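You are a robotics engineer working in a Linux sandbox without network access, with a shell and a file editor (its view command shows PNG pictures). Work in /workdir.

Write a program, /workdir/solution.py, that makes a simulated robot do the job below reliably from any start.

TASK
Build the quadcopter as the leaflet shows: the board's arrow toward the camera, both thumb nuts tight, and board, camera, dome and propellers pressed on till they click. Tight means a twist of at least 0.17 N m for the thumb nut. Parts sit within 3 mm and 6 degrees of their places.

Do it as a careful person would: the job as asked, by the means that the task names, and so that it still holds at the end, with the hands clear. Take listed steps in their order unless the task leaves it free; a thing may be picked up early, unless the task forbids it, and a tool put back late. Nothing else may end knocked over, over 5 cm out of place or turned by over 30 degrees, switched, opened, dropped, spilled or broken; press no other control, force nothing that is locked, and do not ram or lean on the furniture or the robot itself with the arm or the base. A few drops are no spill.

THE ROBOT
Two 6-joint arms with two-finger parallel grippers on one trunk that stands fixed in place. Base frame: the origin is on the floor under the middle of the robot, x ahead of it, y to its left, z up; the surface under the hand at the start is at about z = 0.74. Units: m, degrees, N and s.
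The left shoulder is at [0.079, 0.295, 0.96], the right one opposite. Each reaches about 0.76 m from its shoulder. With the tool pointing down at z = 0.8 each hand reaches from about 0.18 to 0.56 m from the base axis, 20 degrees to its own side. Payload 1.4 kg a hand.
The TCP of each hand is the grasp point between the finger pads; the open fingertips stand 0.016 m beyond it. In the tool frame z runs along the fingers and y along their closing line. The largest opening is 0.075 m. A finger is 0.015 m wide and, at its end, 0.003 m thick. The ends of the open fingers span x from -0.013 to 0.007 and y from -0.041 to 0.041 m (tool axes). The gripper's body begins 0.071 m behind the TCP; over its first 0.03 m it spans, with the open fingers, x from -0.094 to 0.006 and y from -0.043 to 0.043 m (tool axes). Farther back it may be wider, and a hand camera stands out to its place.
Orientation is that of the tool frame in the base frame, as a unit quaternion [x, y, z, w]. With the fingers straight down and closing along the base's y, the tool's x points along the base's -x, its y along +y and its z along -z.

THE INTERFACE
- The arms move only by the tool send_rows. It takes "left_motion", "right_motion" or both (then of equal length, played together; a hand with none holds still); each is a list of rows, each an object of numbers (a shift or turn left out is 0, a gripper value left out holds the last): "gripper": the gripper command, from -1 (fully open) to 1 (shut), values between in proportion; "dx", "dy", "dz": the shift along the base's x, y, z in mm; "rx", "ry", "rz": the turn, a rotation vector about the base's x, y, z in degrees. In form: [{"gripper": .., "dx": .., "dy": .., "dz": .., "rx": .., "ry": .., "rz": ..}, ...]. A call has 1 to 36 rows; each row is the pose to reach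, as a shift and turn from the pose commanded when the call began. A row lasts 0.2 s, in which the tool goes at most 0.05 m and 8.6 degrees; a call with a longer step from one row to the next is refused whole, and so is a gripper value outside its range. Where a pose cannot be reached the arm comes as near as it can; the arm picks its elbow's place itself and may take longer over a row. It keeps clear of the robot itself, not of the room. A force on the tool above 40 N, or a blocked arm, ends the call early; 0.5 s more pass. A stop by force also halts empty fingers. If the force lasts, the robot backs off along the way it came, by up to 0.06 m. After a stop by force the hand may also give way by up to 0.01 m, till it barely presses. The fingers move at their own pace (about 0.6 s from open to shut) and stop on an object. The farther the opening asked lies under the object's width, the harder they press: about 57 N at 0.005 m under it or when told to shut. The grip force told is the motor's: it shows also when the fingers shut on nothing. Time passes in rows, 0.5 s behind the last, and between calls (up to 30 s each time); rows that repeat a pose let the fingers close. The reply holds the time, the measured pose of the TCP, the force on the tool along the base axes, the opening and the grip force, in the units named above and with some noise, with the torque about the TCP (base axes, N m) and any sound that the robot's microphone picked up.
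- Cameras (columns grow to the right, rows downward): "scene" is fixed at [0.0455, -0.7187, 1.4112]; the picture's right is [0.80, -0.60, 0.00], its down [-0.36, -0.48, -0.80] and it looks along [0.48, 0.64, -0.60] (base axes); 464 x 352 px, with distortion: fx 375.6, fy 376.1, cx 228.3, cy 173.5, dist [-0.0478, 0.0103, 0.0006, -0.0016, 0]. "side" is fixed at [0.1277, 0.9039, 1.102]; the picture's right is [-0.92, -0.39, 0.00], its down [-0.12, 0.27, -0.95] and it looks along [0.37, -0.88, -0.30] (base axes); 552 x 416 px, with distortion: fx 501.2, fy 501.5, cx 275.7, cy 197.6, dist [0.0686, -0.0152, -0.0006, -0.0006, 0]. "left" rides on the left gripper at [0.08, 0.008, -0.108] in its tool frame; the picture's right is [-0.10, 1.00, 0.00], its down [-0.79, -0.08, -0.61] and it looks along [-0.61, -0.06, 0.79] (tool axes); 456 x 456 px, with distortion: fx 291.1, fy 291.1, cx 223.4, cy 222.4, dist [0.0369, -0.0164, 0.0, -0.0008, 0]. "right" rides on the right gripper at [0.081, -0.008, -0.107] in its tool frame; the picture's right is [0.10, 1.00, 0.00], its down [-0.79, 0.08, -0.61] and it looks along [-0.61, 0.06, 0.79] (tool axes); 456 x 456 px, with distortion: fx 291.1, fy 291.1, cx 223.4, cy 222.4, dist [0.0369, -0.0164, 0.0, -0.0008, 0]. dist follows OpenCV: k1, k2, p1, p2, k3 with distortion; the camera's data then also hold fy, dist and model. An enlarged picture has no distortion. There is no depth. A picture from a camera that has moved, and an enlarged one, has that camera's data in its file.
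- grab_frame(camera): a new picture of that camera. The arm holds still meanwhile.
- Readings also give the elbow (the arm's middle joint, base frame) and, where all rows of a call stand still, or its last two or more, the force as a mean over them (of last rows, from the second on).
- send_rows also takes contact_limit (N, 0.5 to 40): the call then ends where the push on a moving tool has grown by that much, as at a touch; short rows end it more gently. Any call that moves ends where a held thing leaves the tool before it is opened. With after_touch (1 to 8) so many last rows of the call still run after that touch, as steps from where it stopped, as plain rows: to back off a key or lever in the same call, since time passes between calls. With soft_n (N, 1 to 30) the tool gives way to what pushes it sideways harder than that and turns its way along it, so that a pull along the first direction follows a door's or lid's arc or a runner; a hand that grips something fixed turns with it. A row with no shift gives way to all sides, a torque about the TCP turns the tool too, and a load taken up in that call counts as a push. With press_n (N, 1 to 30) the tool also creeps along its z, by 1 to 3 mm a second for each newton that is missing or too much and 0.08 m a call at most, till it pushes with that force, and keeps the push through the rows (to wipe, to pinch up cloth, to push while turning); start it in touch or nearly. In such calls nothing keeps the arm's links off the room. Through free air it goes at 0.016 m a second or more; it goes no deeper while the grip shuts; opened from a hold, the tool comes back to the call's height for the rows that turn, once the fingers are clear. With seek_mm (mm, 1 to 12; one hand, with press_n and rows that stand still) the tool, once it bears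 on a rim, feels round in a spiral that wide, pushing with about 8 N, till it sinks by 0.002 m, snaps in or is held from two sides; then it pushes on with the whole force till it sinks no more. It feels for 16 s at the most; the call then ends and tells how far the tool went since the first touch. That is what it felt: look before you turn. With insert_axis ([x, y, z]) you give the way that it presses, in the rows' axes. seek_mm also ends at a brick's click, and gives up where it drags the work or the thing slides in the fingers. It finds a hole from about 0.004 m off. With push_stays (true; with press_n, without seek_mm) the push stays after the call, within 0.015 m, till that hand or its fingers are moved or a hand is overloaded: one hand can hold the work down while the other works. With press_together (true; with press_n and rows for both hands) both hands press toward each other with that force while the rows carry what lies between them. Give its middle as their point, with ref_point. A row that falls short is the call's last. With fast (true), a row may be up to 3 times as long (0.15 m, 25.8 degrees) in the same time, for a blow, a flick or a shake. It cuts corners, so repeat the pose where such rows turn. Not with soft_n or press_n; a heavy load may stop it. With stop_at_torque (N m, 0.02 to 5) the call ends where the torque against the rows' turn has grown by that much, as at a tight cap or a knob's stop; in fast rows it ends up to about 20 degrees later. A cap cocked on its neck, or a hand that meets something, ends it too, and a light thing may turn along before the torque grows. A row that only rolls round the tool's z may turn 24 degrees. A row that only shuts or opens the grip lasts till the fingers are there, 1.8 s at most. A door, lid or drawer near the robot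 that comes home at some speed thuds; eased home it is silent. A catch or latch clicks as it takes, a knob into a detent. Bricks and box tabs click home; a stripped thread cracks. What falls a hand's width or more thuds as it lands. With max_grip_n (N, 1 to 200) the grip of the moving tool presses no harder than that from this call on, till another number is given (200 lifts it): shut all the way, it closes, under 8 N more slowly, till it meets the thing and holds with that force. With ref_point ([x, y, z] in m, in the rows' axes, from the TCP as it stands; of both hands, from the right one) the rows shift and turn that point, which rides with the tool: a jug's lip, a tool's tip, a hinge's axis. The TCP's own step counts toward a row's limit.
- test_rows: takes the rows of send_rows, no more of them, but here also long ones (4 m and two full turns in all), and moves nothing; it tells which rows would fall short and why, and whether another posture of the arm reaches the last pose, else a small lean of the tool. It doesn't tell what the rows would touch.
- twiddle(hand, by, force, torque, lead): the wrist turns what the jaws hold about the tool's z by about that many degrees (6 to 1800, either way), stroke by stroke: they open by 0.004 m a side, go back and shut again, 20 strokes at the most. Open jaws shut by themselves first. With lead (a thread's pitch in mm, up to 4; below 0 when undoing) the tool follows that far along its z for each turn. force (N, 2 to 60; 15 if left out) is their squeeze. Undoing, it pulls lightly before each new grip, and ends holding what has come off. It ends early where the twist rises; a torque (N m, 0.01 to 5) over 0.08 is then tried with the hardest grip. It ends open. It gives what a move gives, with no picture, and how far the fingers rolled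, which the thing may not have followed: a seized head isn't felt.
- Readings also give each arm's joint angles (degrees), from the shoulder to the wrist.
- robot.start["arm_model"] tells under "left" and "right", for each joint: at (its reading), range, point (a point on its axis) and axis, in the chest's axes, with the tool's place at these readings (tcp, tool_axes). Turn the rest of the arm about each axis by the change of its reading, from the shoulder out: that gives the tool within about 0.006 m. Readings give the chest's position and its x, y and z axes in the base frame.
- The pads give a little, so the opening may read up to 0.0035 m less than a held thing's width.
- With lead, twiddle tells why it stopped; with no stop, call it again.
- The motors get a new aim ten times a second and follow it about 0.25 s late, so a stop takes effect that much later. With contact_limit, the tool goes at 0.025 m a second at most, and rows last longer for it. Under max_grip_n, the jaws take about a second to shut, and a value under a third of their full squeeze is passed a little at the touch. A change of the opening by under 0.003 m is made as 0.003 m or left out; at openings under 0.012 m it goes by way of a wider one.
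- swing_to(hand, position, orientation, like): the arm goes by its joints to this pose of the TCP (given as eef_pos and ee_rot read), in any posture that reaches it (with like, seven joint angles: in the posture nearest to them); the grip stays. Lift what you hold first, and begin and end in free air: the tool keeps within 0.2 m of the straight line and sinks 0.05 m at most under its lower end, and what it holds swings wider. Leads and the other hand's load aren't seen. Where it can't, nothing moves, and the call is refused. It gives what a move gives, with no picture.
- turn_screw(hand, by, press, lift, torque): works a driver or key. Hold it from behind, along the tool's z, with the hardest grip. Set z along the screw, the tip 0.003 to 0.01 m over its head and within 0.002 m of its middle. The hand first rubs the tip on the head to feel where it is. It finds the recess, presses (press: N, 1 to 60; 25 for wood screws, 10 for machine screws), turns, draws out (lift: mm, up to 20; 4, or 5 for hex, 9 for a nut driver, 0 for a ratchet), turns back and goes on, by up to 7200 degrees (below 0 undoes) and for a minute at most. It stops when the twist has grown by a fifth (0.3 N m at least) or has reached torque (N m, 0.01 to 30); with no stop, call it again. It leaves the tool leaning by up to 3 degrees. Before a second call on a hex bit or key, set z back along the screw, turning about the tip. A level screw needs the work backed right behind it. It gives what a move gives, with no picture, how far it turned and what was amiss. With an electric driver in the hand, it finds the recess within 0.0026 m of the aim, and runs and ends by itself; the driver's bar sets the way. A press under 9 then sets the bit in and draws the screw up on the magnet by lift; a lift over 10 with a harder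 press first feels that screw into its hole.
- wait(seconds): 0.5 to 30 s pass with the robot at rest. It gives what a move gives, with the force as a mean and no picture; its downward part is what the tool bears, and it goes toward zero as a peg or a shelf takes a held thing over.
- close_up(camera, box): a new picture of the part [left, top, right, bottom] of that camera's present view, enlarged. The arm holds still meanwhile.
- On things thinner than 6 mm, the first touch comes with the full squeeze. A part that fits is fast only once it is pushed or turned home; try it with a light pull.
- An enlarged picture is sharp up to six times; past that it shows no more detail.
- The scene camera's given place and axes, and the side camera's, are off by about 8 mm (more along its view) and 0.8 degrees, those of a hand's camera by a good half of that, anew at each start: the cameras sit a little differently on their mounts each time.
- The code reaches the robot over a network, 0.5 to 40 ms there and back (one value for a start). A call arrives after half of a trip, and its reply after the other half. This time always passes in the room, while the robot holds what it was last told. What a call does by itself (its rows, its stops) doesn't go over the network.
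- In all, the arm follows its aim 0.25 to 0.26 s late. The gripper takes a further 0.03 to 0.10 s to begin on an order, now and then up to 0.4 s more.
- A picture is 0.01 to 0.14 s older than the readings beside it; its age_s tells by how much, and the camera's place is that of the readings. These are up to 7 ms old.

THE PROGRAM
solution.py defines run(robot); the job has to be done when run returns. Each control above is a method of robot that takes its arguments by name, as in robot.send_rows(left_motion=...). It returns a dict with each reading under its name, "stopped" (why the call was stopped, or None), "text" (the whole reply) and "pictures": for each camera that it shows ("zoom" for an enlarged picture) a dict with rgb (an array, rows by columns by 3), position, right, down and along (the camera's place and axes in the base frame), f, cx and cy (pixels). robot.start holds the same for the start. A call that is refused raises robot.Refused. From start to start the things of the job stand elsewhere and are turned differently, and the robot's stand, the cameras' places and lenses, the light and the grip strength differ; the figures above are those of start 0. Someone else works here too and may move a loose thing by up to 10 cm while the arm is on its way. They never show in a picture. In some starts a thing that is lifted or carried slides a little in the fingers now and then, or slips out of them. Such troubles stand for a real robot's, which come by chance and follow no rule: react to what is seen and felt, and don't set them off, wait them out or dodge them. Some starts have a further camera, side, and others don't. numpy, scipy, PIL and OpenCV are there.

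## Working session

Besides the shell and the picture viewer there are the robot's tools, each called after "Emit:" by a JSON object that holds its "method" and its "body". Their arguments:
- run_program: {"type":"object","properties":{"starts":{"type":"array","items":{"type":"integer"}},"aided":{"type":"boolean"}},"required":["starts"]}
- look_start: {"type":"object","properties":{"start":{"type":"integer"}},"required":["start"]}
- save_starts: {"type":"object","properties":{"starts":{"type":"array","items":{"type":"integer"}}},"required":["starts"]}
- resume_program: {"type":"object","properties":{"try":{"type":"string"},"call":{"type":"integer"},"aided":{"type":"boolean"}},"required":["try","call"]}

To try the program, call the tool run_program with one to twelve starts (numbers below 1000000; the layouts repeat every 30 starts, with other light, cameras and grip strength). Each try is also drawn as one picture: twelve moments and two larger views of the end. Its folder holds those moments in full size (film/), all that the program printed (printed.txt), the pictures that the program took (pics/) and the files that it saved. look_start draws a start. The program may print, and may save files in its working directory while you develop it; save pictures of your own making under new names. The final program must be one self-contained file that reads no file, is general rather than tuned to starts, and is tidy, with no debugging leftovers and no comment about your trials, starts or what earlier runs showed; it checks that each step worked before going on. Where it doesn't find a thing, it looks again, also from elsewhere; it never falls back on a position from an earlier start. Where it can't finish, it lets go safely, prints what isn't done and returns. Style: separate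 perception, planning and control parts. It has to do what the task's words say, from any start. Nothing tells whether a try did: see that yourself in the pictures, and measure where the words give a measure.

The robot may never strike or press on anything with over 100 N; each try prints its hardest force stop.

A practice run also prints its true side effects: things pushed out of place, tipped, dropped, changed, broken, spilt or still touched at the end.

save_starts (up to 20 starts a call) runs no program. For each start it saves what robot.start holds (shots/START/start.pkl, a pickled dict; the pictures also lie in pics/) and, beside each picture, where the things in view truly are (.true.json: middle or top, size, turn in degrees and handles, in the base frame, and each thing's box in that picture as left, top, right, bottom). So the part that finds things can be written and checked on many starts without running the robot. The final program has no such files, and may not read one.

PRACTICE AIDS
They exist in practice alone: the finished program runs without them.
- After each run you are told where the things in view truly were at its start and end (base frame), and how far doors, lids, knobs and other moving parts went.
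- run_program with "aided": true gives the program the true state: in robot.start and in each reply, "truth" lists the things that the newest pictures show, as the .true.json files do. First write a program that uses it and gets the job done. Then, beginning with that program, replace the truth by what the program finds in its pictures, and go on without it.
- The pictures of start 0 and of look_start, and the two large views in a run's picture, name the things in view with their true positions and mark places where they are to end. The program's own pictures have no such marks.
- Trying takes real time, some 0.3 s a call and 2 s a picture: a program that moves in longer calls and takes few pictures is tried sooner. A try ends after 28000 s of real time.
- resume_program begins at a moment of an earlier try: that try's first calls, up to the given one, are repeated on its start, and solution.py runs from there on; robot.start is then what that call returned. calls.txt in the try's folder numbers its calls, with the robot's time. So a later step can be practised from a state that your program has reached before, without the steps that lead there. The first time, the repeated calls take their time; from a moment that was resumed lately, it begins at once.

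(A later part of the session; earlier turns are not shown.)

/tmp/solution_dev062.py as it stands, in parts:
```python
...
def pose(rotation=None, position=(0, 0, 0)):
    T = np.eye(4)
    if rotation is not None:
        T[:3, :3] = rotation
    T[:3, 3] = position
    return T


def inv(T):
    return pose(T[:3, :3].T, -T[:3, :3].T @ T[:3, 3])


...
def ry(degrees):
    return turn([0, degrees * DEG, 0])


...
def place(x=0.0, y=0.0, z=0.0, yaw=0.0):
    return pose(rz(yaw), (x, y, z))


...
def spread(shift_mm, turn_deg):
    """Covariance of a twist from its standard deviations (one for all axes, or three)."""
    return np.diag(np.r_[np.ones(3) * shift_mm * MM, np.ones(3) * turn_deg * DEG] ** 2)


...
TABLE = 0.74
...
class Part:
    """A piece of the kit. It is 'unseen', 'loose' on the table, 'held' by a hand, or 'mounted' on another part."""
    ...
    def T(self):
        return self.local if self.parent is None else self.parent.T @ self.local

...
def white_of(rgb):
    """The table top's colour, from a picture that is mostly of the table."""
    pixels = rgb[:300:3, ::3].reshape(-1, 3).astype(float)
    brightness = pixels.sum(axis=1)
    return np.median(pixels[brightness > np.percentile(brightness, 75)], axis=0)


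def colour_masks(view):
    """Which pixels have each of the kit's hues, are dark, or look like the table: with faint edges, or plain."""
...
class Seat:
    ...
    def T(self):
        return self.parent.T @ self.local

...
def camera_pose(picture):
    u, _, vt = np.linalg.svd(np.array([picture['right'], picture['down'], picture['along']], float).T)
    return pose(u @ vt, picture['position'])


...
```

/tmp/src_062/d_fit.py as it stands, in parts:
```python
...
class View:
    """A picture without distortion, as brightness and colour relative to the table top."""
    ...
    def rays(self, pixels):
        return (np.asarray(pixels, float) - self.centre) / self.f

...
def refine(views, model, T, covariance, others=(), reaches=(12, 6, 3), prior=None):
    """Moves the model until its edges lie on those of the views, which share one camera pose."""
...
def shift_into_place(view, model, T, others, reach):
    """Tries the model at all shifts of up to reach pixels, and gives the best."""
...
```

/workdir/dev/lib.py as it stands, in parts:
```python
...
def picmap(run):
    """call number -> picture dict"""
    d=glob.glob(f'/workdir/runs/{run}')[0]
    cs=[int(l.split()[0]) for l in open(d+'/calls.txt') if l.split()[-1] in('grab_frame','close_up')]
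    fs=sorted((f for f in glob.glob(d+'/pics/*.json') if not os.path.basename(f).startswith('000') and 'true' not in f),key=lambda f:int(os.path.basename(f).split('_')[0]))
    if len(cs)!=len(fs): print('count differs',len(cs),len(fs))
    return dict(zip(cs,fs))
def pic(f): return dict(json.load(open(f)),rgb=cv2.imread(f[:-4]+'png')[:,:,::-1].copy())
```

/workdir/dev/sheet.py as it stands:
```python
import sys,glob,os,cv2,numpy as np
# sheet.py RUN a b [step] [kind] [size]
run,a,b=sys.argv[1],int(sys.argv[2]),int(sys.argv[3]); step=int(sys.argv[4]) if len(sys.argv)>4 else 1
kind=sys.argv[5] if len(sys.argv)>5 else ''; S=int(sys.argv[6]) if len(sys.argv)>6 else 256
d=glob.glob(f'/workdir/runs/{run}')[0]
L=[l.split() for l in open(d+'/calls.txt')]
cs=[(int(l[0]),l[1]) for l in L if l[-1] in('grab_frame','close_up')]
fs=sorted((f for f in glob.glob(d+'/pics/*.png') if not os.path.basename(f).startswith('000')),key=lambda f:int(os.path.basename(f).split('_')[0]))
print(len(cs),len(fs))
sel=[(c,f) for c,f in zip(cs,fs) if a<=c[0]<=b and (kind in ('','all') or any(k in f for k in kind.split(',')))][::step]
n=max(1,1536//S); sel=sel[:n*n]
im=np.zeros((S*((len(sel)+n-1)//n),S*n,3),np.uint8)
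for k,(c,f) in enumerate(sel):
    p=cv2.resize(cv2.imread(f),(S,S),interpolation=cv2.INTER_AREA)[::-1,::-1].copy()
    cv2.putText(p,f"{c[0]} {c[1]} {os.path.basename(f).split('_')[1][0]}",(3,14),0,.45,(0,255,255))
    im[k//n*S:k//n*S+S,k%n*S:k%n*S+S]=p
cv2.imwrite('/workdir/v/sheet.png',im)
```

View /workdir/v/a.png

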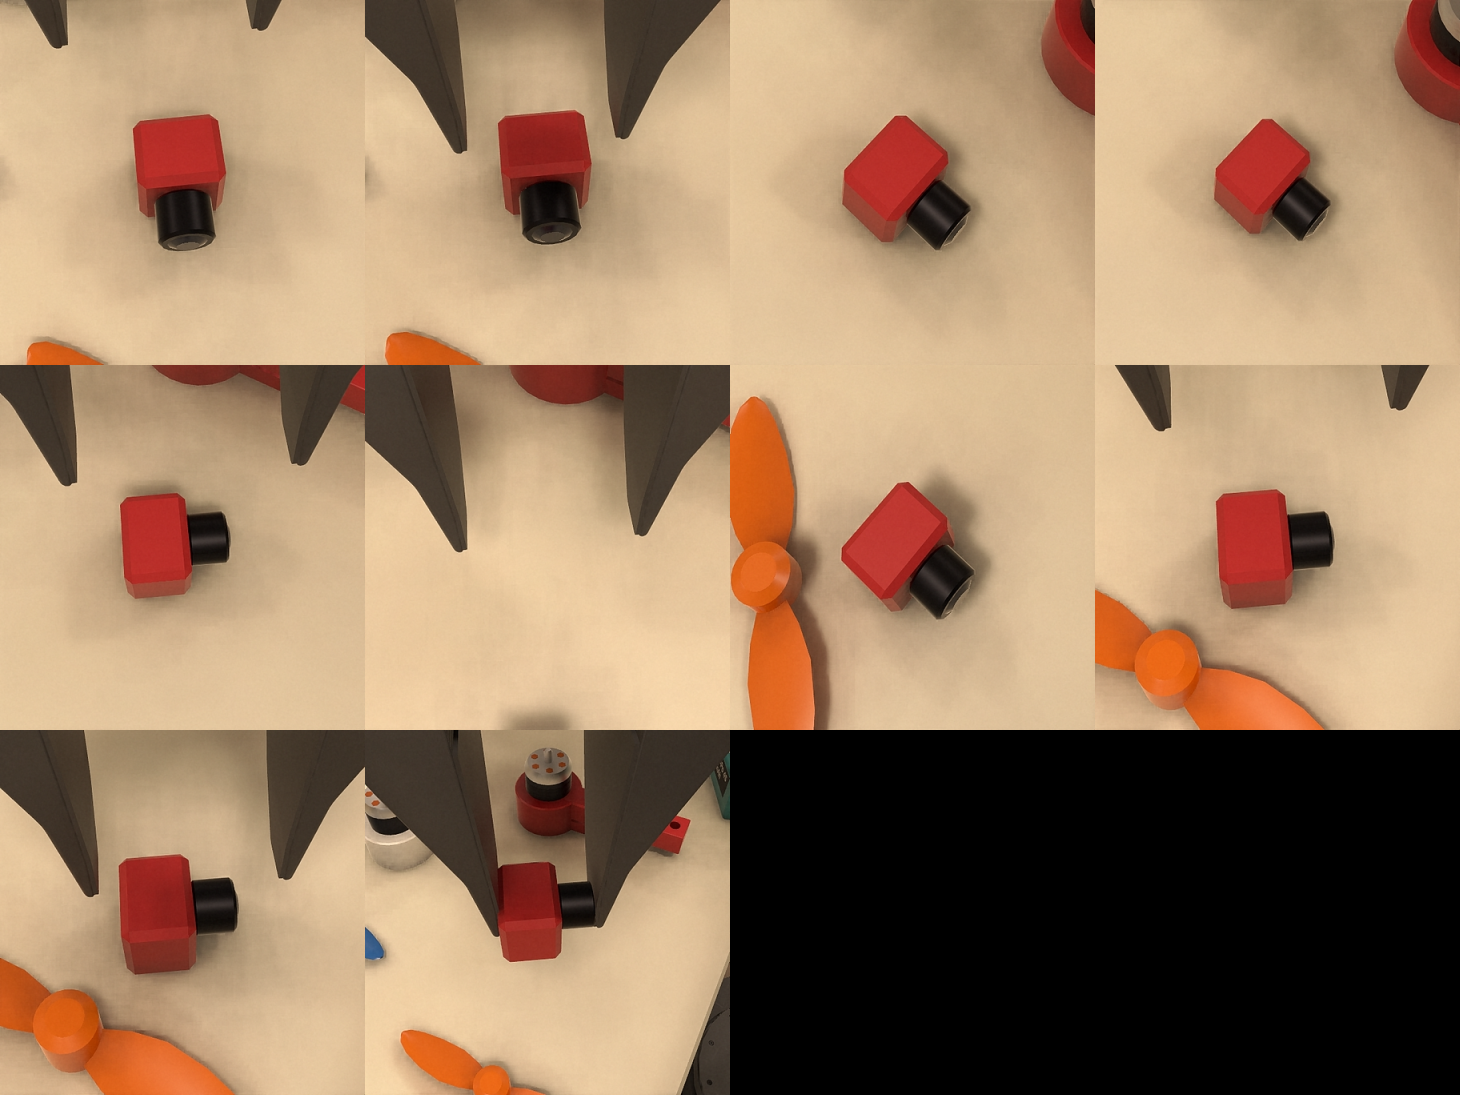

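```bash
cd /workdir && cat src/d_fit.py; cat > /tmp/c2.py <<'EOF'
exec(open('/workdir/dev/lib.py').read())
pm=picmap('063_start261')
part=Part('camera','red'); m=part.model
white=white_of(pic(pm[118])['rgb'])
for c in (119,121,127,128,131,137,141,143):
    p=pic(pm[c]); v=View(p,white); cam=camera_pose(p)
    mk=colour_masks(v)['red']; n,lab,st,ce=cv2.connectedComponentsWithStats(mk.astype(np.uint8))
    k=1+np.argmin([np.hypot(*(x-228))+1000*(s[4]<2000) for x,s in zip(ce[1:],st[1:])])
    ray=cam[:3,:3]@np.r_[v.rays(ce[k:k+1])[0],1]; at=cam[:3,3]+ray*(TABLE+.016-cam[2,3])/ray[2]
    best=max((shift_into_place(v,m,inv(cam)@place(*at[:2],TABLE,yaw),[],30) for yaw in range(0,360,10)),key=lambda t:t.score*t.count)
    f0=refine([v],m,best.T,spread(8,8),[],(16,12,8,5,3)); out=[]
    for a in (0,90,180,270):
        C=pose(None,(0,0,.012)); T=f0.T@C@pose(ry(a))@inv(C)
        f=refine([v],m,T,spread(8,8),[],(12,8,5,3,2)); out.append(f'{a}: {f.score:.2f}/{f.count:.0f}')
    print(c,out)
EOF
python3 /tmp/c2.py
```

```text
# ======================================================================================
# Perception: fitting models to pictures
# ======================================================================================


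class View:
    """A picture without distortion, as brightness and colour relative to the table top."""

    MARGIN = 25

    def __init__(self, picture, white):
        rgb = picture['rgb']
        self.f, self.centre = float(picture['f']), np.array([picture['cx'], picture['cy']], float)
        self.size = np.array(rgb.shape[1::-1])
        if np.any(picture.get('dist', 0)):
            lens = np.array([[self.f, 0, self.centre[0]], [0, picture['fy'], self.centre[1]], [0, 0, 1]])
            ideal = np.array([[self.f, 0, self.centre[0]], [0, self.f, self.centre[1]], [0, 0, 1]])
            maps = cv2.initUndistortRectifyMap(lens, np.asarray(picture['dist'], float), None, ideal,
                                               tuple(self.size), cv2.CV_32FC1)
            rgb = cv2.remap(rgb, *maps, cv2.INTER_CUBIC, borderMode=cv2.BORDER_REPLICATE)
        self.rgb = rgb.astype(np.float32) / np.asarray(white, np.float32)
        self.features = self.rgb @ TO_FEATURE.T
        self._smooth, self._fields = {}, {}

    def pixels(self, points):
        return points[..., :2] / np.maximum(points[..., 2:], 0.005) * self.f + self.centre

    def rays(self, pixels):
        return (np.asarray(pixels, float) - self.centre) / self.f

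    def holds(self, pixels, margin=0.0):
        return np.all((pixels >= margin) & (pixels <= self.size - 1 - margin), axis=-1)

    def smooth(self, sigma):
        if sigma not in self._smooth:
            self._smooth[sigma] = cv2.GaussianBlur(self.features, (0, 0), sigma)
        return self._smooth[sigma]

    def field(self, shrink):
        """Softly normalised gradients of the shrunk picture (along x, along y, by doubled angle), with a margin."""
        if shrink not in self._fields:
            image = self.smooth(0.3 + 0.7 * shrink)[::shrink, ::shrink]
            gx, gy = (cv2.Sobel(image, cv2.CV_32F, a, 1 - a) / 8 / (image[..., :1] + 0.25) for a in (1, 0))
            xx, yy, xy = (gx * gx).sum(axis=2), (gy * gy).sum(axis=2), (gx * gy).sum(axis=2)
            scale = np.sqrt(xx + yy + 0.02 ** 2)[..., None]
            field = np.dstack([gx / scale, gy / scale, np.dstack([xx - yy, 2 * xy]) / scale ** 2])
            self._fields[shrink] = np.pad(field, ((self.MARGIN,) * 2, (self.MARGIN,) * 2, (0, 0)))
        return self._fields[shrink]


class Outline:
    """Points on the edges of a model that a view should show, with the change of colour expected across each."""

    def __init__(self, view, model, T, others=(), spacing=5.0, margin=2.0):
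        seen = apply(T, model.corners)
        facing = model.normals @ inv(T)[:3, 3] > model.offsets
        a, b = facing[model.edges[:, 2]], facing[model.edges[:, 3]]
        edge = np.nonzero(((a != b) | (a & b & model.crease)) & (seen[model.edges[:, :2], 2].min(axis=1) > 0.02))[0]
        ends = view.pixels(seen[model.edges[edge, :2]])
        spans = np.linalg.norm(ends[:, 1] - ends[:, 0], axis=1)
        total = np.r_[0, np.cumsum(spans)]
        at = np.arange(spacing / 2, total[-1], spacing)
        k = np.searchsorted(total, at) - 1
        share = ((at - total[k]) / spans[k])[:, None]
        along = (ends[k, 1] - ends[k, 0]) / spans[k, None]
        normals, edge = np.c_[-along[:, 1], along[:, 0]], edge[k]
        points = model.corners[model.edges[edge, 0]] * (1 - share) + model.corners[model.edges[edge, 1]] * share
        seen = apply(T, points)
        pixels = view.pixels(seen)
        keep = np.nonzero(view.holds(pixels, margin))[0]
        n, own = len(keep), seen[keep, 2]
        sides = np.vstack([pixels[keep] - 1.2 * normals[keep], pixels[keep] + 1.2 * normals[keep]])
        depth, body, feature, normal = cast_all([(model, T), *others], view.rays(sides))
        slack = 0.6 * MM + 4 * own / view.f
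        near = np.minimum(depth[:n], depth[n:])
        change = feature[n:] - feature[:n]
        contrast = np.linalg.norm(change, axis=1)
        shaped = (np.sum(normal[:n] * normal[n:], axis=1) < 0.88) | (np.abs(depth[:n] - depth[n:]) > 2 * slack)
        shown = ((np.abs(near - own) < slack) & (np.where(depth[:n] < depth[n:], body[:n], body[n:]) == 0)
                 & ((contrast > 0.05) | shaped))
        keep, contrast, change = keep[shown], contrast[shown], change[shown]
        self.points, self.normals, self.edge, self.share = points[keep], normals[keep], edge[keep], share[keep]
        self.signed = contrast > 0.4
        self.change = unit(change) * self.signed[:, None]
        self.weights = np.where(self.signed, 1.0, 0.4)

    def __len__(self):
        return len(self.points)

    def slopes(self, view, T):
        """How far each point moves across its edge (pixels) for a twist of the model in its own frame."""
        seen = apply(T, self.points)
        across = np.c_[self.normals, -np.sum(self.normals * seen[:, :2], axis=1) / seen[:, 2]] * view.f / seen[:, 2:]
        across = across @ T[:3, :3]
        return np.c_[across, np.cross(self.points, across)]

    def search(self, view, T, reach, most=3):
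        """Offsets (pixels) and strengths of the likeliest edges that lie across each point."""
        sigma = 0.8 if reach < 9 else 1.2
        steps = np.arange(-math.ceil(reach) - 2, math.ceil(reach) + 3, dtype=np.float32)
        pixels = view.pixels(apply(T, self.points))
        lines = pixels[:, None] + steps[None, :, None] * self.normals[:, None]
        along = np.c_[self.normals[:, 1], -self.normals[:, 0]][:, None]
        profile = sum(cv2.remap(view.smooth(sigma), (lines + k * along).astype(np.float32), None, cv2.INTER_LINEAR,
                                borderMode=cv2.BORDER_REPLICATE) for k in (-1.5, 0, 1.5)) / 3
        slope = (profile[:, 2:] - profile[:, :-2]) / 2
        rise = np.where(self.signed[:, None], np.einsum('nkc,nc->nk', slope, self.change),
                        np.linalg.norm(slope, axis=2))
        left, middle, right = rise[:, :-2], rise[:, 1:-1], rise[:, 2:]
        peaks = (middle > left) & (middle >= right)
        strength = np.where(peaks, np.maximum(middle, 0), 0) / (profile[:, 2:-2, 0] + 0.25)
        offsets = steps[2:-2] + 0.5 * (left - right) / np.minimum(left - 2 * middle + right, -1e-9)
        best = np.argsort(-strength, axis=1)[:, :most]
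        strength = np.take_along_axis(strength, best, axis=1)
        half = np.where(self.signed, 0.045, 0.018)[:, None]
        return (np.where(strength > 0, np.take_along_axis(offsets, best, axis=1), 0.0),
                strength ** 2 / (strength ** 2 + half ** 2))

    def correlate(self, view, T, shrink, reach):
        """How well the outline matches the view at each shift of up to reach pixels, in steps of shrink."""
        r, field = min(math.ceil(reach / shrink), view.MARGIN - 1), view.field(shrink)
        spots = np.rint(view.pixels(apply(T, self.points)) / shrink).astype(int) + view.MARGIN - r
        nx, ny = self.normals[:, :1], self.normals[:, 1:]
        plain = (self.weights * ~self.signed)[:, None]
        wanted = np.c_[self.change * nx, self.change * ny, (nx * nx - ny * ny) * plain, 2 * nx * ny * plain]
        scores = sum(field[row:row + 2 * r + 1, column:column + 2 * r + 1] @ values
                     for (column, row), values in zip(spots, wanted.astype(np.float32)))
        return scores / self.weights.sum()


class Fit:
    """A model's pose in the camera, the share of its edges that were found there, and their number.

    What the picture alone says is kept as the curvature (information) and the slope (pull) of its log-likelihood.
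    """

    def __init__(self, T, score=0.0, count=0.0, information=np.zeros((6, 6)), pull=np.zeros(6)):
        self.T, self.score, self.count, self.information, self.pull = T, score, count, information, pull


def refine(views, model, T, covariance, others=(), reaches=(12, 6, 3), prior=None):
    """Moves the model until its edges lie on those of the views, which share one camera pose."""
    prior, stiffness = T if prior is None else prior, np.linalg.inv(covariance)
    fit = Fit(T)
    for reach in reaches:
        found = []
        for view in views:
            outline = Outline(view, model, T, others, spacing=6.0 if reach > 4 else 4.0)
            if len(outline):
                found.append((outline.slopes(view, T), *outline.search(view, T, reach), outline.weights))
        if not found:
            return Fit(T)
        slopes, offsets, strengths, weights = (np.concatenate(column) for column in zip(*found))
        away, step = twist_of(inv(prior) @ T), np.zeros(6)
        trust = min(0.5, 60 / weights.sum())
        for sigma in np.geomspace(0.6 * reach, max(0.7, 0.12 * reach), 9):
            misses = offsets - (slopes @ step)[:, None]
            likely = strengths * np.exp(-0.5 * (misses / sigma) ** 2)
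            belief = likely / (likely.sum(axis=1, keepdims=True) + 0.15) * weights[:, None] * trust / min(sigma, 2) ** 2
            normal = (slopes * belief.sum(axis=1, keepdims=True)).T @ slopes + stiffness
            step = np.linalg.solve(normal, slopes.T @ (belief * offsets).sum(axis=1) - stiffness @ away)
        T = T @ twist(step)
        misses = offsets - (slopes @ step)[:, None]
        matched = (strengths * np.exp(-0.5 * (misses / 1.5) ** 2)).max(axis=1)
        fit = Fit(T, float(weights @ matched / weights.sum()), float(weights.sum()), normal - stiffness,
                  stiffness @ (away + step))
    return fit


def shift_into_place(view, model, T, others, reach):
    """Tries the model at all shifts of up to reach pixels, and gives the best."""
    shrink = int(np.clip(round(reach / 20), 1, 4))
    outline = Outline(view, model, T, others, spacing=2.0 + 1.5 * shrink)
    if len(outline) < 8:
        return Fit(T)
    scores = outline.correlate(view, T, shrink, reach)
    row, column = np.unravel_index(np.argmax(scores), scores.shape)
    middle = apply(T, outline.points).mean(axis=0)
    goal = view.pixels(middle) + (np.array([column, row]) - len(scores) // 2) * shrink
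    swing = turn(np.cross(unit(middle), unit(np.r_[view.rays(goal), 1])))
    return Fit(pose(swing) @ T, float(scores[row, column]), float(outline.weights.sum()))
119 ['0: 0.84/224', '90: 0.66/225', '180: 0.79/216', '270: 0.63/226']
121 ['0: 0.78/224', '90: 0.61/230', '180: 0.73/222', '270: 0.59/230']
127 ['0: 0.68/167', '90: 0.83/172', '180: 0.59/184', '270: 0.76/175']
128 ['0: 0.69/153', '90: 0.84/160', '180: 0.65/155', '270: 0.75/158']
131 ['0: 0.76/186', '90: 0.87/176', '180: 0.73/187', '270: 0.76/173']
137 ['0: 0.68/196', '90: 0.77/208', '180: 0.65/193', '270: 0.70/205']
141 ['0: 0.65/202', '90: 0.86/213', '180: 0.65/202', '270: 0.75/218']
143 ['0: 0.66/204', '90: 0.85/204', '180: 0.65/202', '270: 0.77/205']
```

```bash
cd /workdir; python3 dev/sheet.py 063_start263 330 760 3 left,right
```

```text
1359 1359
```

View /workdir/v/sheet.png

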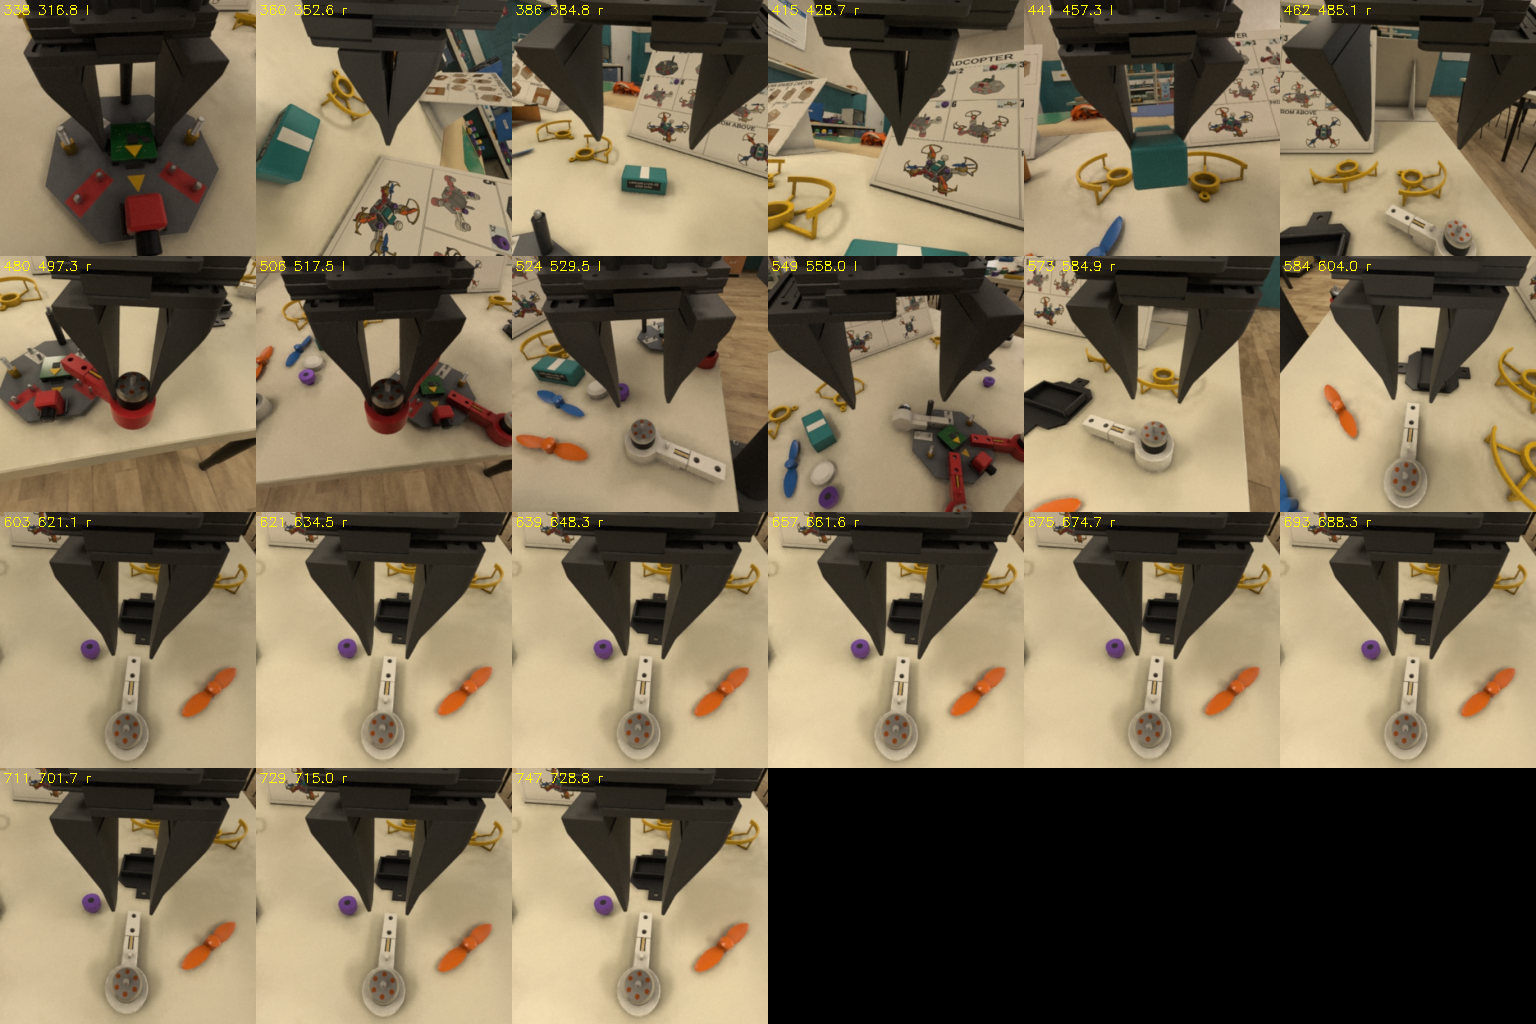

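```bash
cd /workdir && python3 dev/sheet.py 063_start263 520 575 1 all 307; cp v/sheet.png v/a.png;  python3 dev/sheet.py 063_start263 760 3165 11 left,right 256; sed -n 520,575p runs/063_start263/calls.txt | tr '\n' ';'
```

```text
1359 1359
1359 1359
520 524.8 s close_up;521 525.8 s send_rows;522 528.5 s send_rows;523 529.5 s wait;524 529.5 s grab_frame;525 529.8 s close_up;526 530.6 s send_rows;527 530.6 s close_up;528 531.7 s send_rows;529 532.7 s send_rows;530 534.0 s send_rows;531 534.7 s swing_to;532 537.2 s send_rows;533 537.2 s grab_frame;534 542.7 s close_up;535 544.3 s send_rows;536 545.3 s wait;537 545.3 s grab_frame;538 545.5 s close_up;539 546.3 s send_rows;540 546.3 s close_up;541 547.7 s send_rows;542 548.6 s send_rows;543 549.7 s send_rows;544 549.7 s close_up;545 553.3 s send_rows;546 554.0 s swing_to;547 557.0 s send_rows;548 558.0 s wait;549 558.0 s grab_frame;550 563.4 s close_up;551 569.1 s send_rows;552 571.5 s send_rows;553 572.5 s wait;554 572.5 s grab_frame;555 572.6 s close_up;556 573.6 s send_rows;557 573.6 s close_up;558 574.8 s send_rows;559 575.8 s send_rows;560 577.0 s send_rows;561 577.0 s close_up;562 577.8 s send_rows;563 579.5 s send_rows;564 579.5 s grab_frame;565 579.7 s close_up;566 580.7 s wait;567 580.8 s close_up;568 582.0 s send_rows;569 582.0 s close_up;570 583.0 s send_rows;571 583.9 s send_rows;572 584.9 s send_rows;573 584.9 s grab_frame;574 591.5 s send_rows;575 592.5 s wait;
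```

View /workdir/v/a.png

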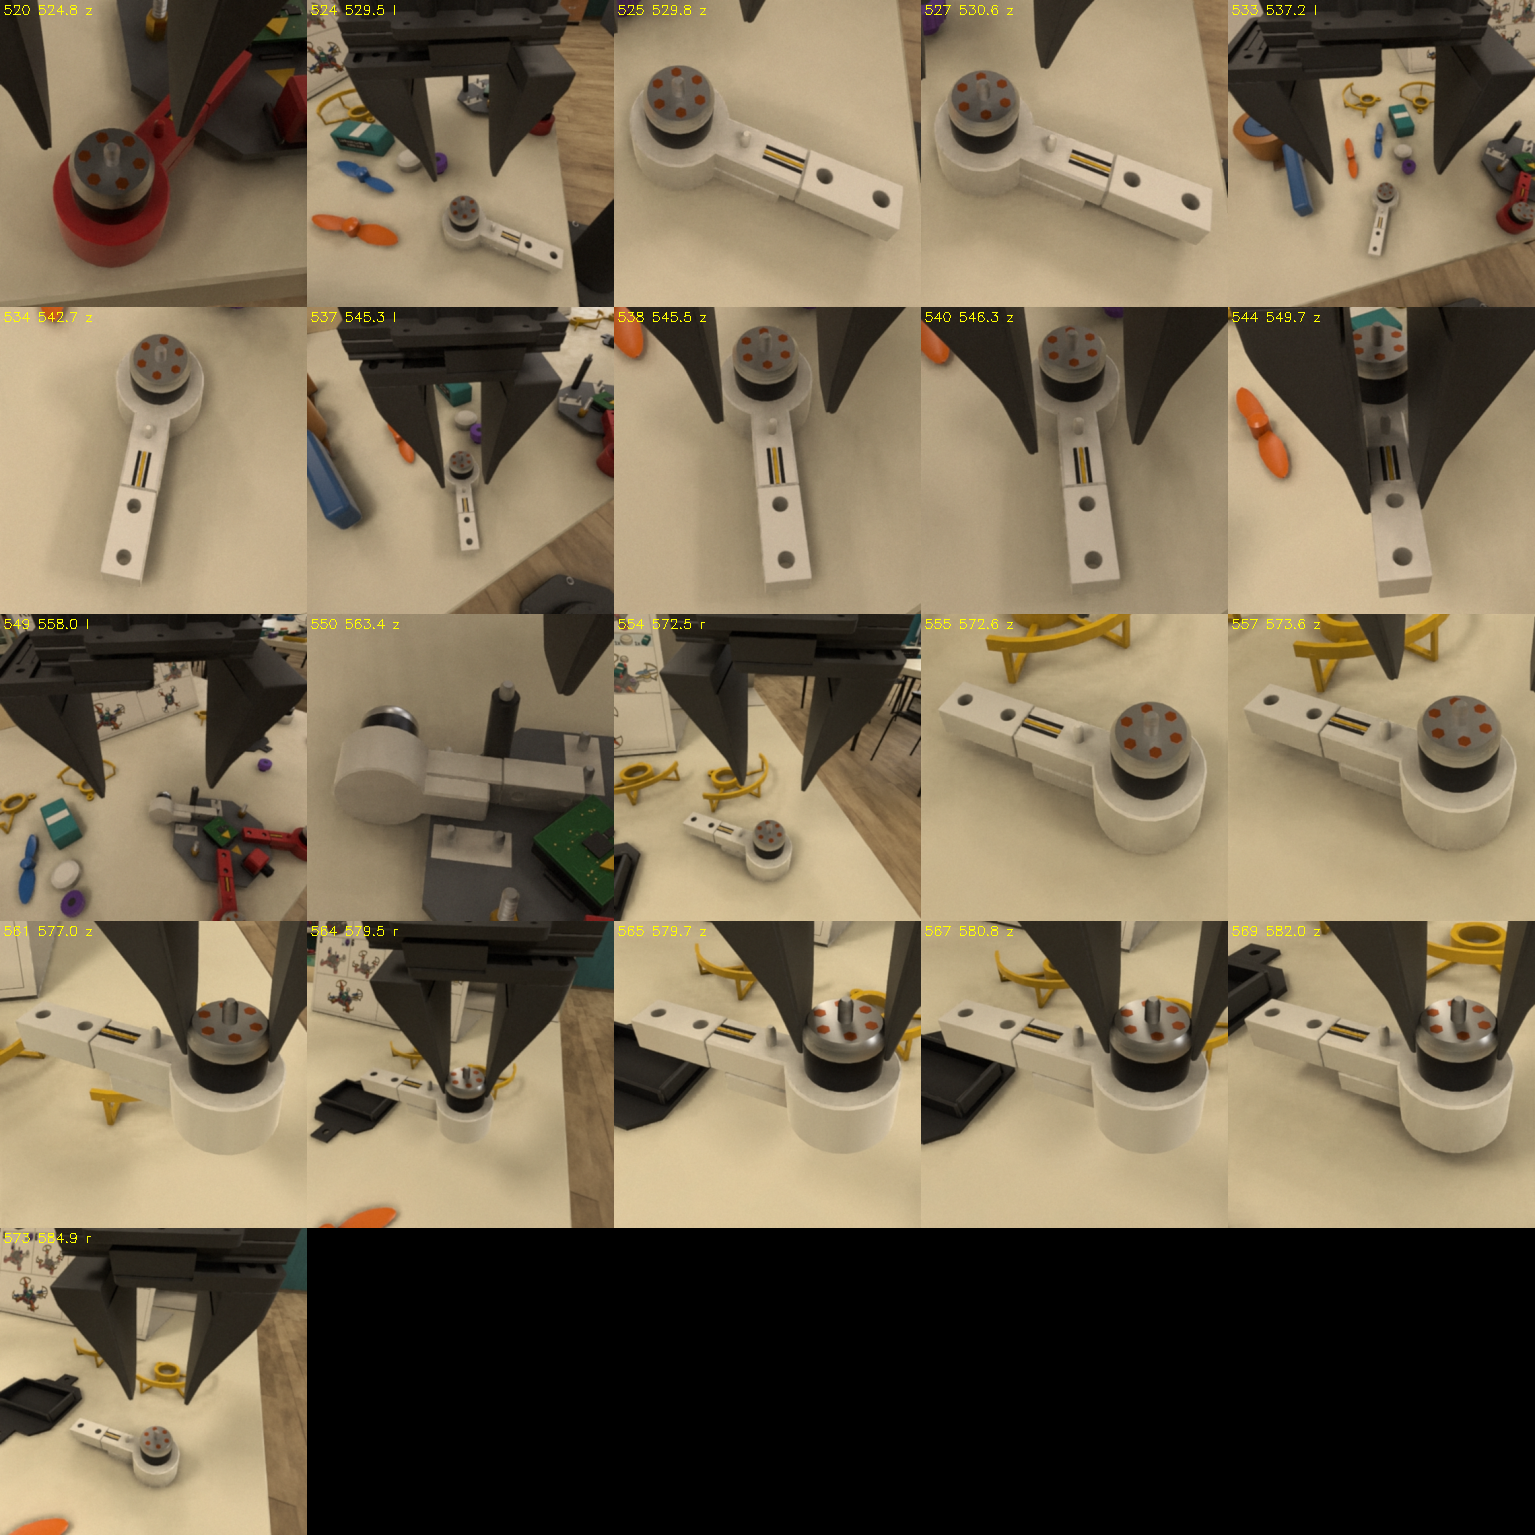

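View /workdir/v/sheet.png

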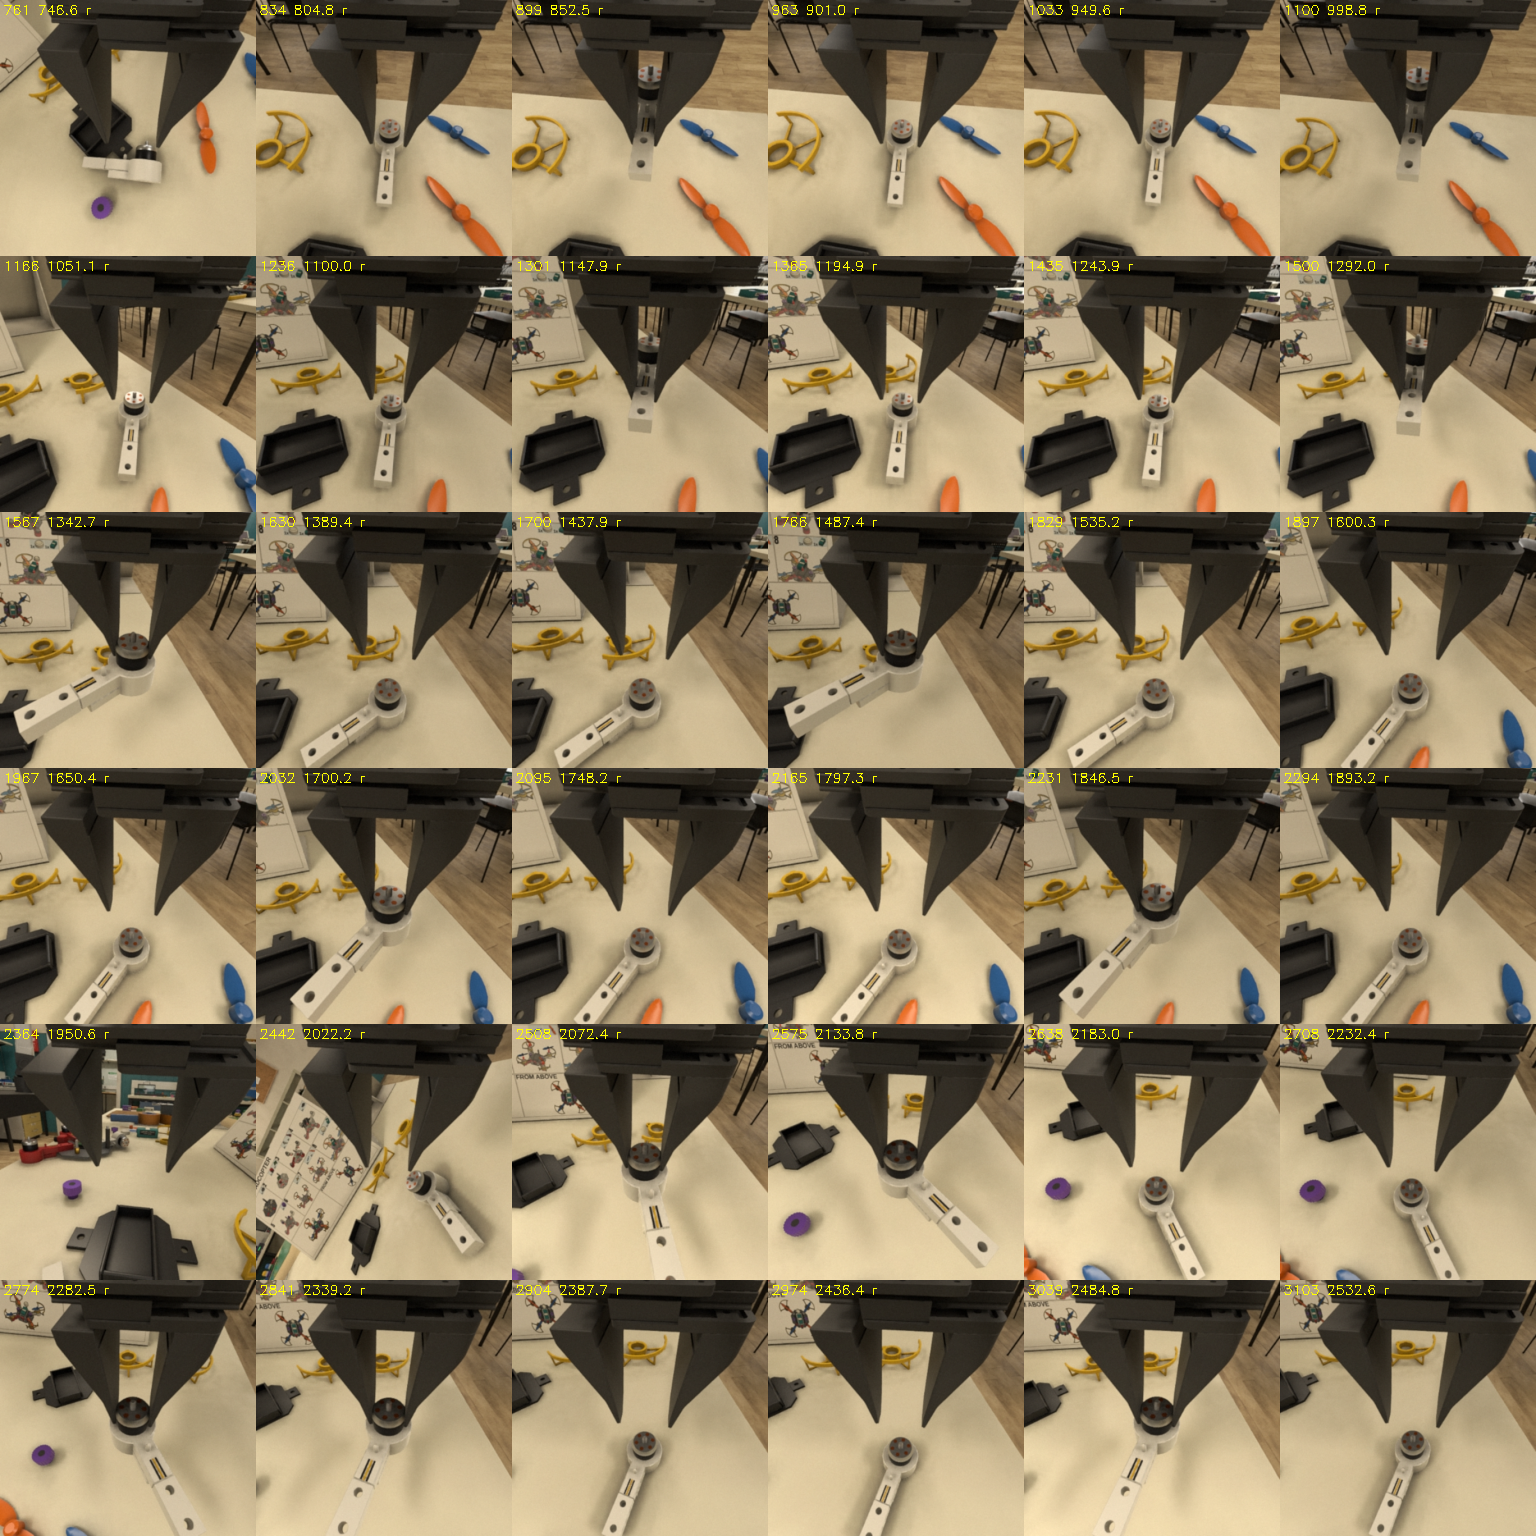

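```bash
cd /workdir; python3 dev/sheet.py 063_start264 930 1120 2 left,right 256; cat src/h_plan.py | sed -n 1,215p
```

```text
429 429
# ======================================================================================
# Planning: grips, room for the gripper, and places on the table
# ======================================================================================

# How high over its seat a part first meets its fit, and how high it rests until it is fastened (mm).
FITS = {'camera': (4.5, 1.5), 'board': (4.5, 1.3), 'arm': (11, 0), 'plate': (18.3, 0.5), 'nut': (14.3, 6),
        'guard': (19.5, 0), 'prop': (8, 1.5), 'battery': (13, 0), 'dome': (7, 1.5)}
CLICKING = ('camera', 'board', 'prop', 'dome')


class Seat:
    """A place that the leaflet shows for a part: a pose on the hub, or on the part in another seat."""

    def __init__(self, base, kind, colour, x=0.0, y=0.0, z=0.0, yaw=0.0):
        self.base, self.kind, self.colour = base, kind, colour
        self.local = place(yaw=yaw) @ place(x * MM, y * MM, z * MM)
        self.entry, self.rest = np.array(FITS[kind]) * MM
        self.part, self.done = None, False

    def __str__(self):
        return f'{self.colour} {self.kind}'

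    @property
    def parent(self):
        return self.base.part if isinstance(self.base, Seat) else self.base

    @property
    def T(self):
        return self.parent.T @ self.local

    @property
    def off(self):
        """How far its part is believed to lie off it, along its own axes."""
        return (inv(self.local) @ self.part.local)[:3, 3]

    def poses(self):
        """All poses of a part that fill this seat."""
        return [self.T @ place(yaw=yaw) for yaw in range(0, 360, PERIODS.get(self.kind, 360) or 30)]

    def turn_like(self, goal):
        """Of the poses that fill this seat, settles on the one that is turned most like a goal."""
        self.local = inv(self.parent.T) @ min(self.poses(), key=lambda T: abs(wrap(yaw_of(inv(T) @ goal))))

    def is_filled(self, off):
        """Whether a part that lies off this seat by a twist is in it, fastened or not."""
        turned = abs(off[5]) if PERIODS.get(self.kind, 360) and self.kind != 'prop' else 0
        return (length(off[:2]) < 2.5 * MM and off[2] < 2 * MM + (0 if self.done else self.rest)
                and max(length(off[3:5]), turned) < 5 * DEG)


def leaflet(hub):
    """The seats, step by step. The hub's camera is toward its -y, and the board's arrow toward the board's -y."""
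    arms = {yaw: Seat(hub, 'arm', colour, REACH, yaw=yaw) for yaw, colour in ARM_COLOURS.items()}
    plate = Seat(hub, 'plate', 'black', 0, 0, BEAM)
    return [[Seat(hub, 'camera', 'red', 0, SOCKET_AT, DECK)], [Seat(hub, 'board', 'green', 0, 0, DECK)],
            list(arms.values()),
            [plate],
            [Seat(hub, 'nut', 'purple', side * STUD, 0, PLATE) for side in (-1, 1)],
            [Seat(arm, 'guard', 'yellow', 0, 0, BEAM) for arm in arms.values()],
            [Seat(arm, 'prop', PROP_COLOURS[yaw], 0, 0, MOTOR) for yaw, arm in arms.items()],
            [Seat(plate, 'battery', 'teal', 0, 0, PLATE - BEAM)], [Seat(hub, 'dome', 'white', 0, MAST_AT, MAST)]]


ANY = tuple(range(0, 360, 15))
TILTS = (-10, 0, 8, 16, 24, 32, 40, 48)
# Where a part may be pinched: the middle and the fingertips' height (mm), the width (mm), the headings, and a cost.
HOLDS = {
    'hub': [((0, MAST_AT, 30), 11.8, ANY, 0)],
    'camera': [((0, 0, 8), 22, (90, 270), 0), ((0, -5.5, 6), 29, (0, 180), 3)],
    'board': [((0, 0, 6.2), 36, (0, 90, 180, 270), 0)],
    'arm': [((-52, 0, 13), 16, (0, 180), 0), ((0, 0, 26.5), 27.9, ANY, 0.5)],
    'plate': [((0, 0, 7), 44.2, (90, 270), 0)],
    'nut': [((0, 0, 9), 24.6, ANY, 0)],
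    'guard': [((0, 0, 2.5), 39.2, ANY, 0), ((0, 0, 6.5), 39.2, ANY, 1.5)],
    'prop': [((0, 0, 3), 15, ANY, 0), ((0, 0, 9.8), 15, ANY, 3)],
    'battery': [((0, 0, 15), 36.7, (90, 270), 0)],
    'dome': [((0, 0, 2.5), 34.1, ANY, 0)],
}
# Where a part that lies on its side may also be pinched between its top and its bottom: the middle and the width (mm).
HOLDS_ACROSS = {'arm': [((-40, 0, 12.2), 24.4)], 'battery': [((-13, 0, 15), 30), ((13, 0, 15), 30)],
                'camera': [((0, 0, 12), 24)], 'nut': [((0, 0, 10.5), 21)], 'prop': [((0, 0, 8), 16)],
                'dome': [((0, 0, 8), 16)], 'board': [((0, 0, 6), 12)]}
# The turns of the tool (degrees) with which a part may be set down on an edge, to drop onto its base when let go.
SLANTS = [(0, pitch, 0) for pitch in (0, -6, 6, -12, 12, -20, 20, -30, 30)] + [(-35, 0, 0), (35, 0, 0)]
PINCH = np.array([1, 0, 10]) * MM
FINGERTIP = np.array([(6.8, 0, 15), (5.1, 0, 16), (-3.3, 0, 16), (-5.4, 0, 15)]) * MM
# The room left beside each finger when taking a part, and when letting it go.
TAKE_GAP, LEAVE_GAP = 6 * MM, 4 * MM
NUT_OPENING = 0.036


def gripper_points():
    """Points along the edges of the shut gripper and of its camera, and how each moves with the opening."""
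    camera, rails = box(74, 103, -20, 20, -137, -105, 'black'), box(-94, 7, -52, 52, -71, -58, 'black')
    model = Model([Solid(solid.rings, solid.colour) for solid in gripper_solids(0) + [camera, rails]])
    points, slides = [], []
    for a, b in model.edges[:, :2]:
        solid = np.searchsorted(model.first_corner, a, side='right') - 1
        hull, ends = model.hulls(model.corners)[solid], model.corners[[a, b]]
        finger, count = abs(hull[:, 1].mean()) > 0.5 * MM and np.ptp(hull[:, 1]) < 30 * MM, length(ends[1] - ends[0])
        points.append(np.linspace(*ends, int(count / (4 * MM if ends[0, 2] > -30 * MM else 10 * MM)) + 2))
        slides.append(np.full(len(points[-1]), np.sign(hull[:, 1].mean()) / 2 if finger else 0.0))
    points, slides = np.vstack(points), np.concatenate(slides)
    keep = np.unique(np.c_[np.rint(points / (2 * MM)), slides], axis=0, return_index=True)[1]
    return points[keep], np.outer(slides[keep], (0, 1, 0))


GRIPPER_POINTS, GRIPPER_SLIDES = gripper_points()


def gripper_cloud(tools, openings):
    """The gripper's points at each of many tool poses."""
    points = GRIPPER_POINTS + GRIPPER_SLIDES * np.reshape(openings, (-1, 1, 1))
    return points @ tools[:, :3, :3].transpose(0, 2, 1) + tools[:, None, :3, 3]


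def holding_down(hand, spot=None):
    """The pose on the hub at which a hand's shut fingertips hold it down, leaning out of the other hand's way.

    Unless another spot is given, they stand on the deck, across from the camera's socket.
    """
    spot = np.array([-22 * hand.side, MAST_AT, DECK]) * MM if spot is None else spot
    return pose(rz(90 - 10 * hand.side) @ rx(-47 * hand.side) @ DOWN, spot) @ place(z=-16 * MM)


class Relief:
    """The heights of some bodies on a grid: what is met by anything that comes straight down."""

    def __init__(self, bodies, corner, size, cell, floor):
        self.corner, self.cell = np.array(corner[:2]), cell
        self.heights = np.full([int(s / cell) for s in size], floor, np.float32)
        hulls = [hull for model, T in bodies for hull in model.hulls(apply(T, model.corners))]
        for hull in sorted(hulls, key=lambda h: h[:, 2].max()):
            cells = np.rint((hull[:, :2] - self.corner)[:, ::-1] / cell * 16).astype(np.int32)
            cv2.fillConvexPoly(self.heights, cv2.convexHull(cells), float(hull[:, 2].max()), shift=4)

    @classmethod
    def of_table(cls, bodies):
        return cls(bodies, GRID[0, 0], np.array(GRID.shape[:2]) * CELL + 1e-6, CELL / 2, TABLE - 3 * MM)

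    def grown(self, by):
        wider = copy.copy(self)
        wider.heights = cv2.dilate(self.heights, disc(round(by / self.cell)))
        return wider

    def under(self, points):
        cells = np.rint((points[..., :2] - self.corner) / self.cell).astype(int)
        return self.heights[tuple(np.clip(cells[..., k], 0, self.heights.shape[k] - 1) for k in (0, 1))]

    def clearance(self, clouds):
        return (clouds[..., 2] - self.under(clouds)).min(axis=-1)


def steepness(tools):
    """The whole degrees by which each tool points away from straight down."""
    return np.rint(np.degrees(np.arccos(np.clip(-tools[:, 2, 2], -1, 1))))


def upright_holds(kind):
    """Tool poses on a part that stands upright, with their widths and costs."""
    for (point, width, headings, cost), tilt in itertools.product(HOLDS[kind], TILTS):
        for heading in headings:
            R = aimed((0, 0, 0), heading, tilt)[:3, :3]
            offset = np.r_[(R @ PINCH)[:2], (FINGERTIP @ R[2]).min()]
            yield pose(R, np.array(point) * MM - offset), width * MM, cost + (tilt < 0)


def fallen_holds(kind):
    """Tool poses on a part from all round, with their widths and costs."""
    pinches = [(place(*np.add(point, (0, 0, up)) * MM, heading), width, cost)
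               for point, width, headings, cost in HOLDS[kind] for heading in headings for up in (4, 8)]
    pinches += [(pose(rx(side), np.array(point) * MM), width, 0)
                for point, width in HOLDS_ACROSS.get(kind, ()) for side in (-90, 90)]
    for (T, width, cost), pitch in itertools.product(pinches, range(0, 360, 10)):
        yield T @ pose(ry(pitch)) @ pose(None, -PINCH), width * MM, cost


class Grips:
    """Ways to hold a part: the tool's poses in its frame on taking it and on leaving it, the widths and the costs."""

    def __init__(self, model, picks, widths, costs, tools=None):
        self.model, self.picks, self.widths, self.costs = model, np.array(picks), np.array(widths), np.array(costs)
        self.tools = self.picks if tools is None else tools

    @classmethod
    def of_loose(cls, part, holds, lie, least_gap=3 * MM):
        """Those holds at which the open fingers come straight down past the part itself when it lies so."""
        lie, grips = pose(lie[:3, :3]), cls(part.model, *zip(*holds))
        grips = grips.only(steepness(lie @ grips.picks) < 55)
        grips.costs = grips.costs + steepness(lie @ grips.picks) / 12
        own = Relief([(part.model, lie)], (-0.12, -0.12), (0.24, 0.24), 0.5 * MM, -1.0).grown(1.5 * MM)
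        return grips.only(np.all([own.clearance(gripper_cloud(lie @ grips.picks, grips.widths + 2 * gap)) > 1 * MM
                                  for gap in (least_gap, TAKE_GAP)], axis=0))

    @classmethod
    def of_held(cls, part):
        return cls(part.model, [inv(part.local)], [part.parent.opening], [0.0])

    def only(self, keep):
        return Grips(self.model, self.picks[keep], self.widths[keep], self.costs[keep], self.tools[keep])

    def slanted(self, lie):
        """These grips at each slant that keeps the gripper over the table while it leaves the part to lie so."""
        lie, n = pose(lie[:3, :3]), len(self.picks)
        grips, floor = self.only(np.tile(np.arange(n), len(SLANTS))), apply(lie, self.model.corners)[:, 2].min()
        tools = lie @ grips.picks @ np.repeat([pose(turn(np.array(slant) * DEG)) for slant in SLANTS], n, axis=0)
        poses = tools @ np.linalg.inv(grips.picks)
        tools[:, 2, 3] += floor - (poses[:, 2, :3] @ self.model.corners.T).min(axis=1) - poses[:, 2, 3]
        grips.tools = inv(lie) @ tools
        grips.costs = grips.costs + np.repeat(np.linalg.norm(SLANTS, axis=1), n) / 3 + steepness(tools) / 24
        grips = grips.only(steepness(tools) < 65)
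        clouds = gripper_cloud(lie @ grips.tools, grips.widths + 2 * LEAVE_GAP)
        return grips.only(clouds[..., 2].min(axis=1) > floor - 3 * MM)
```

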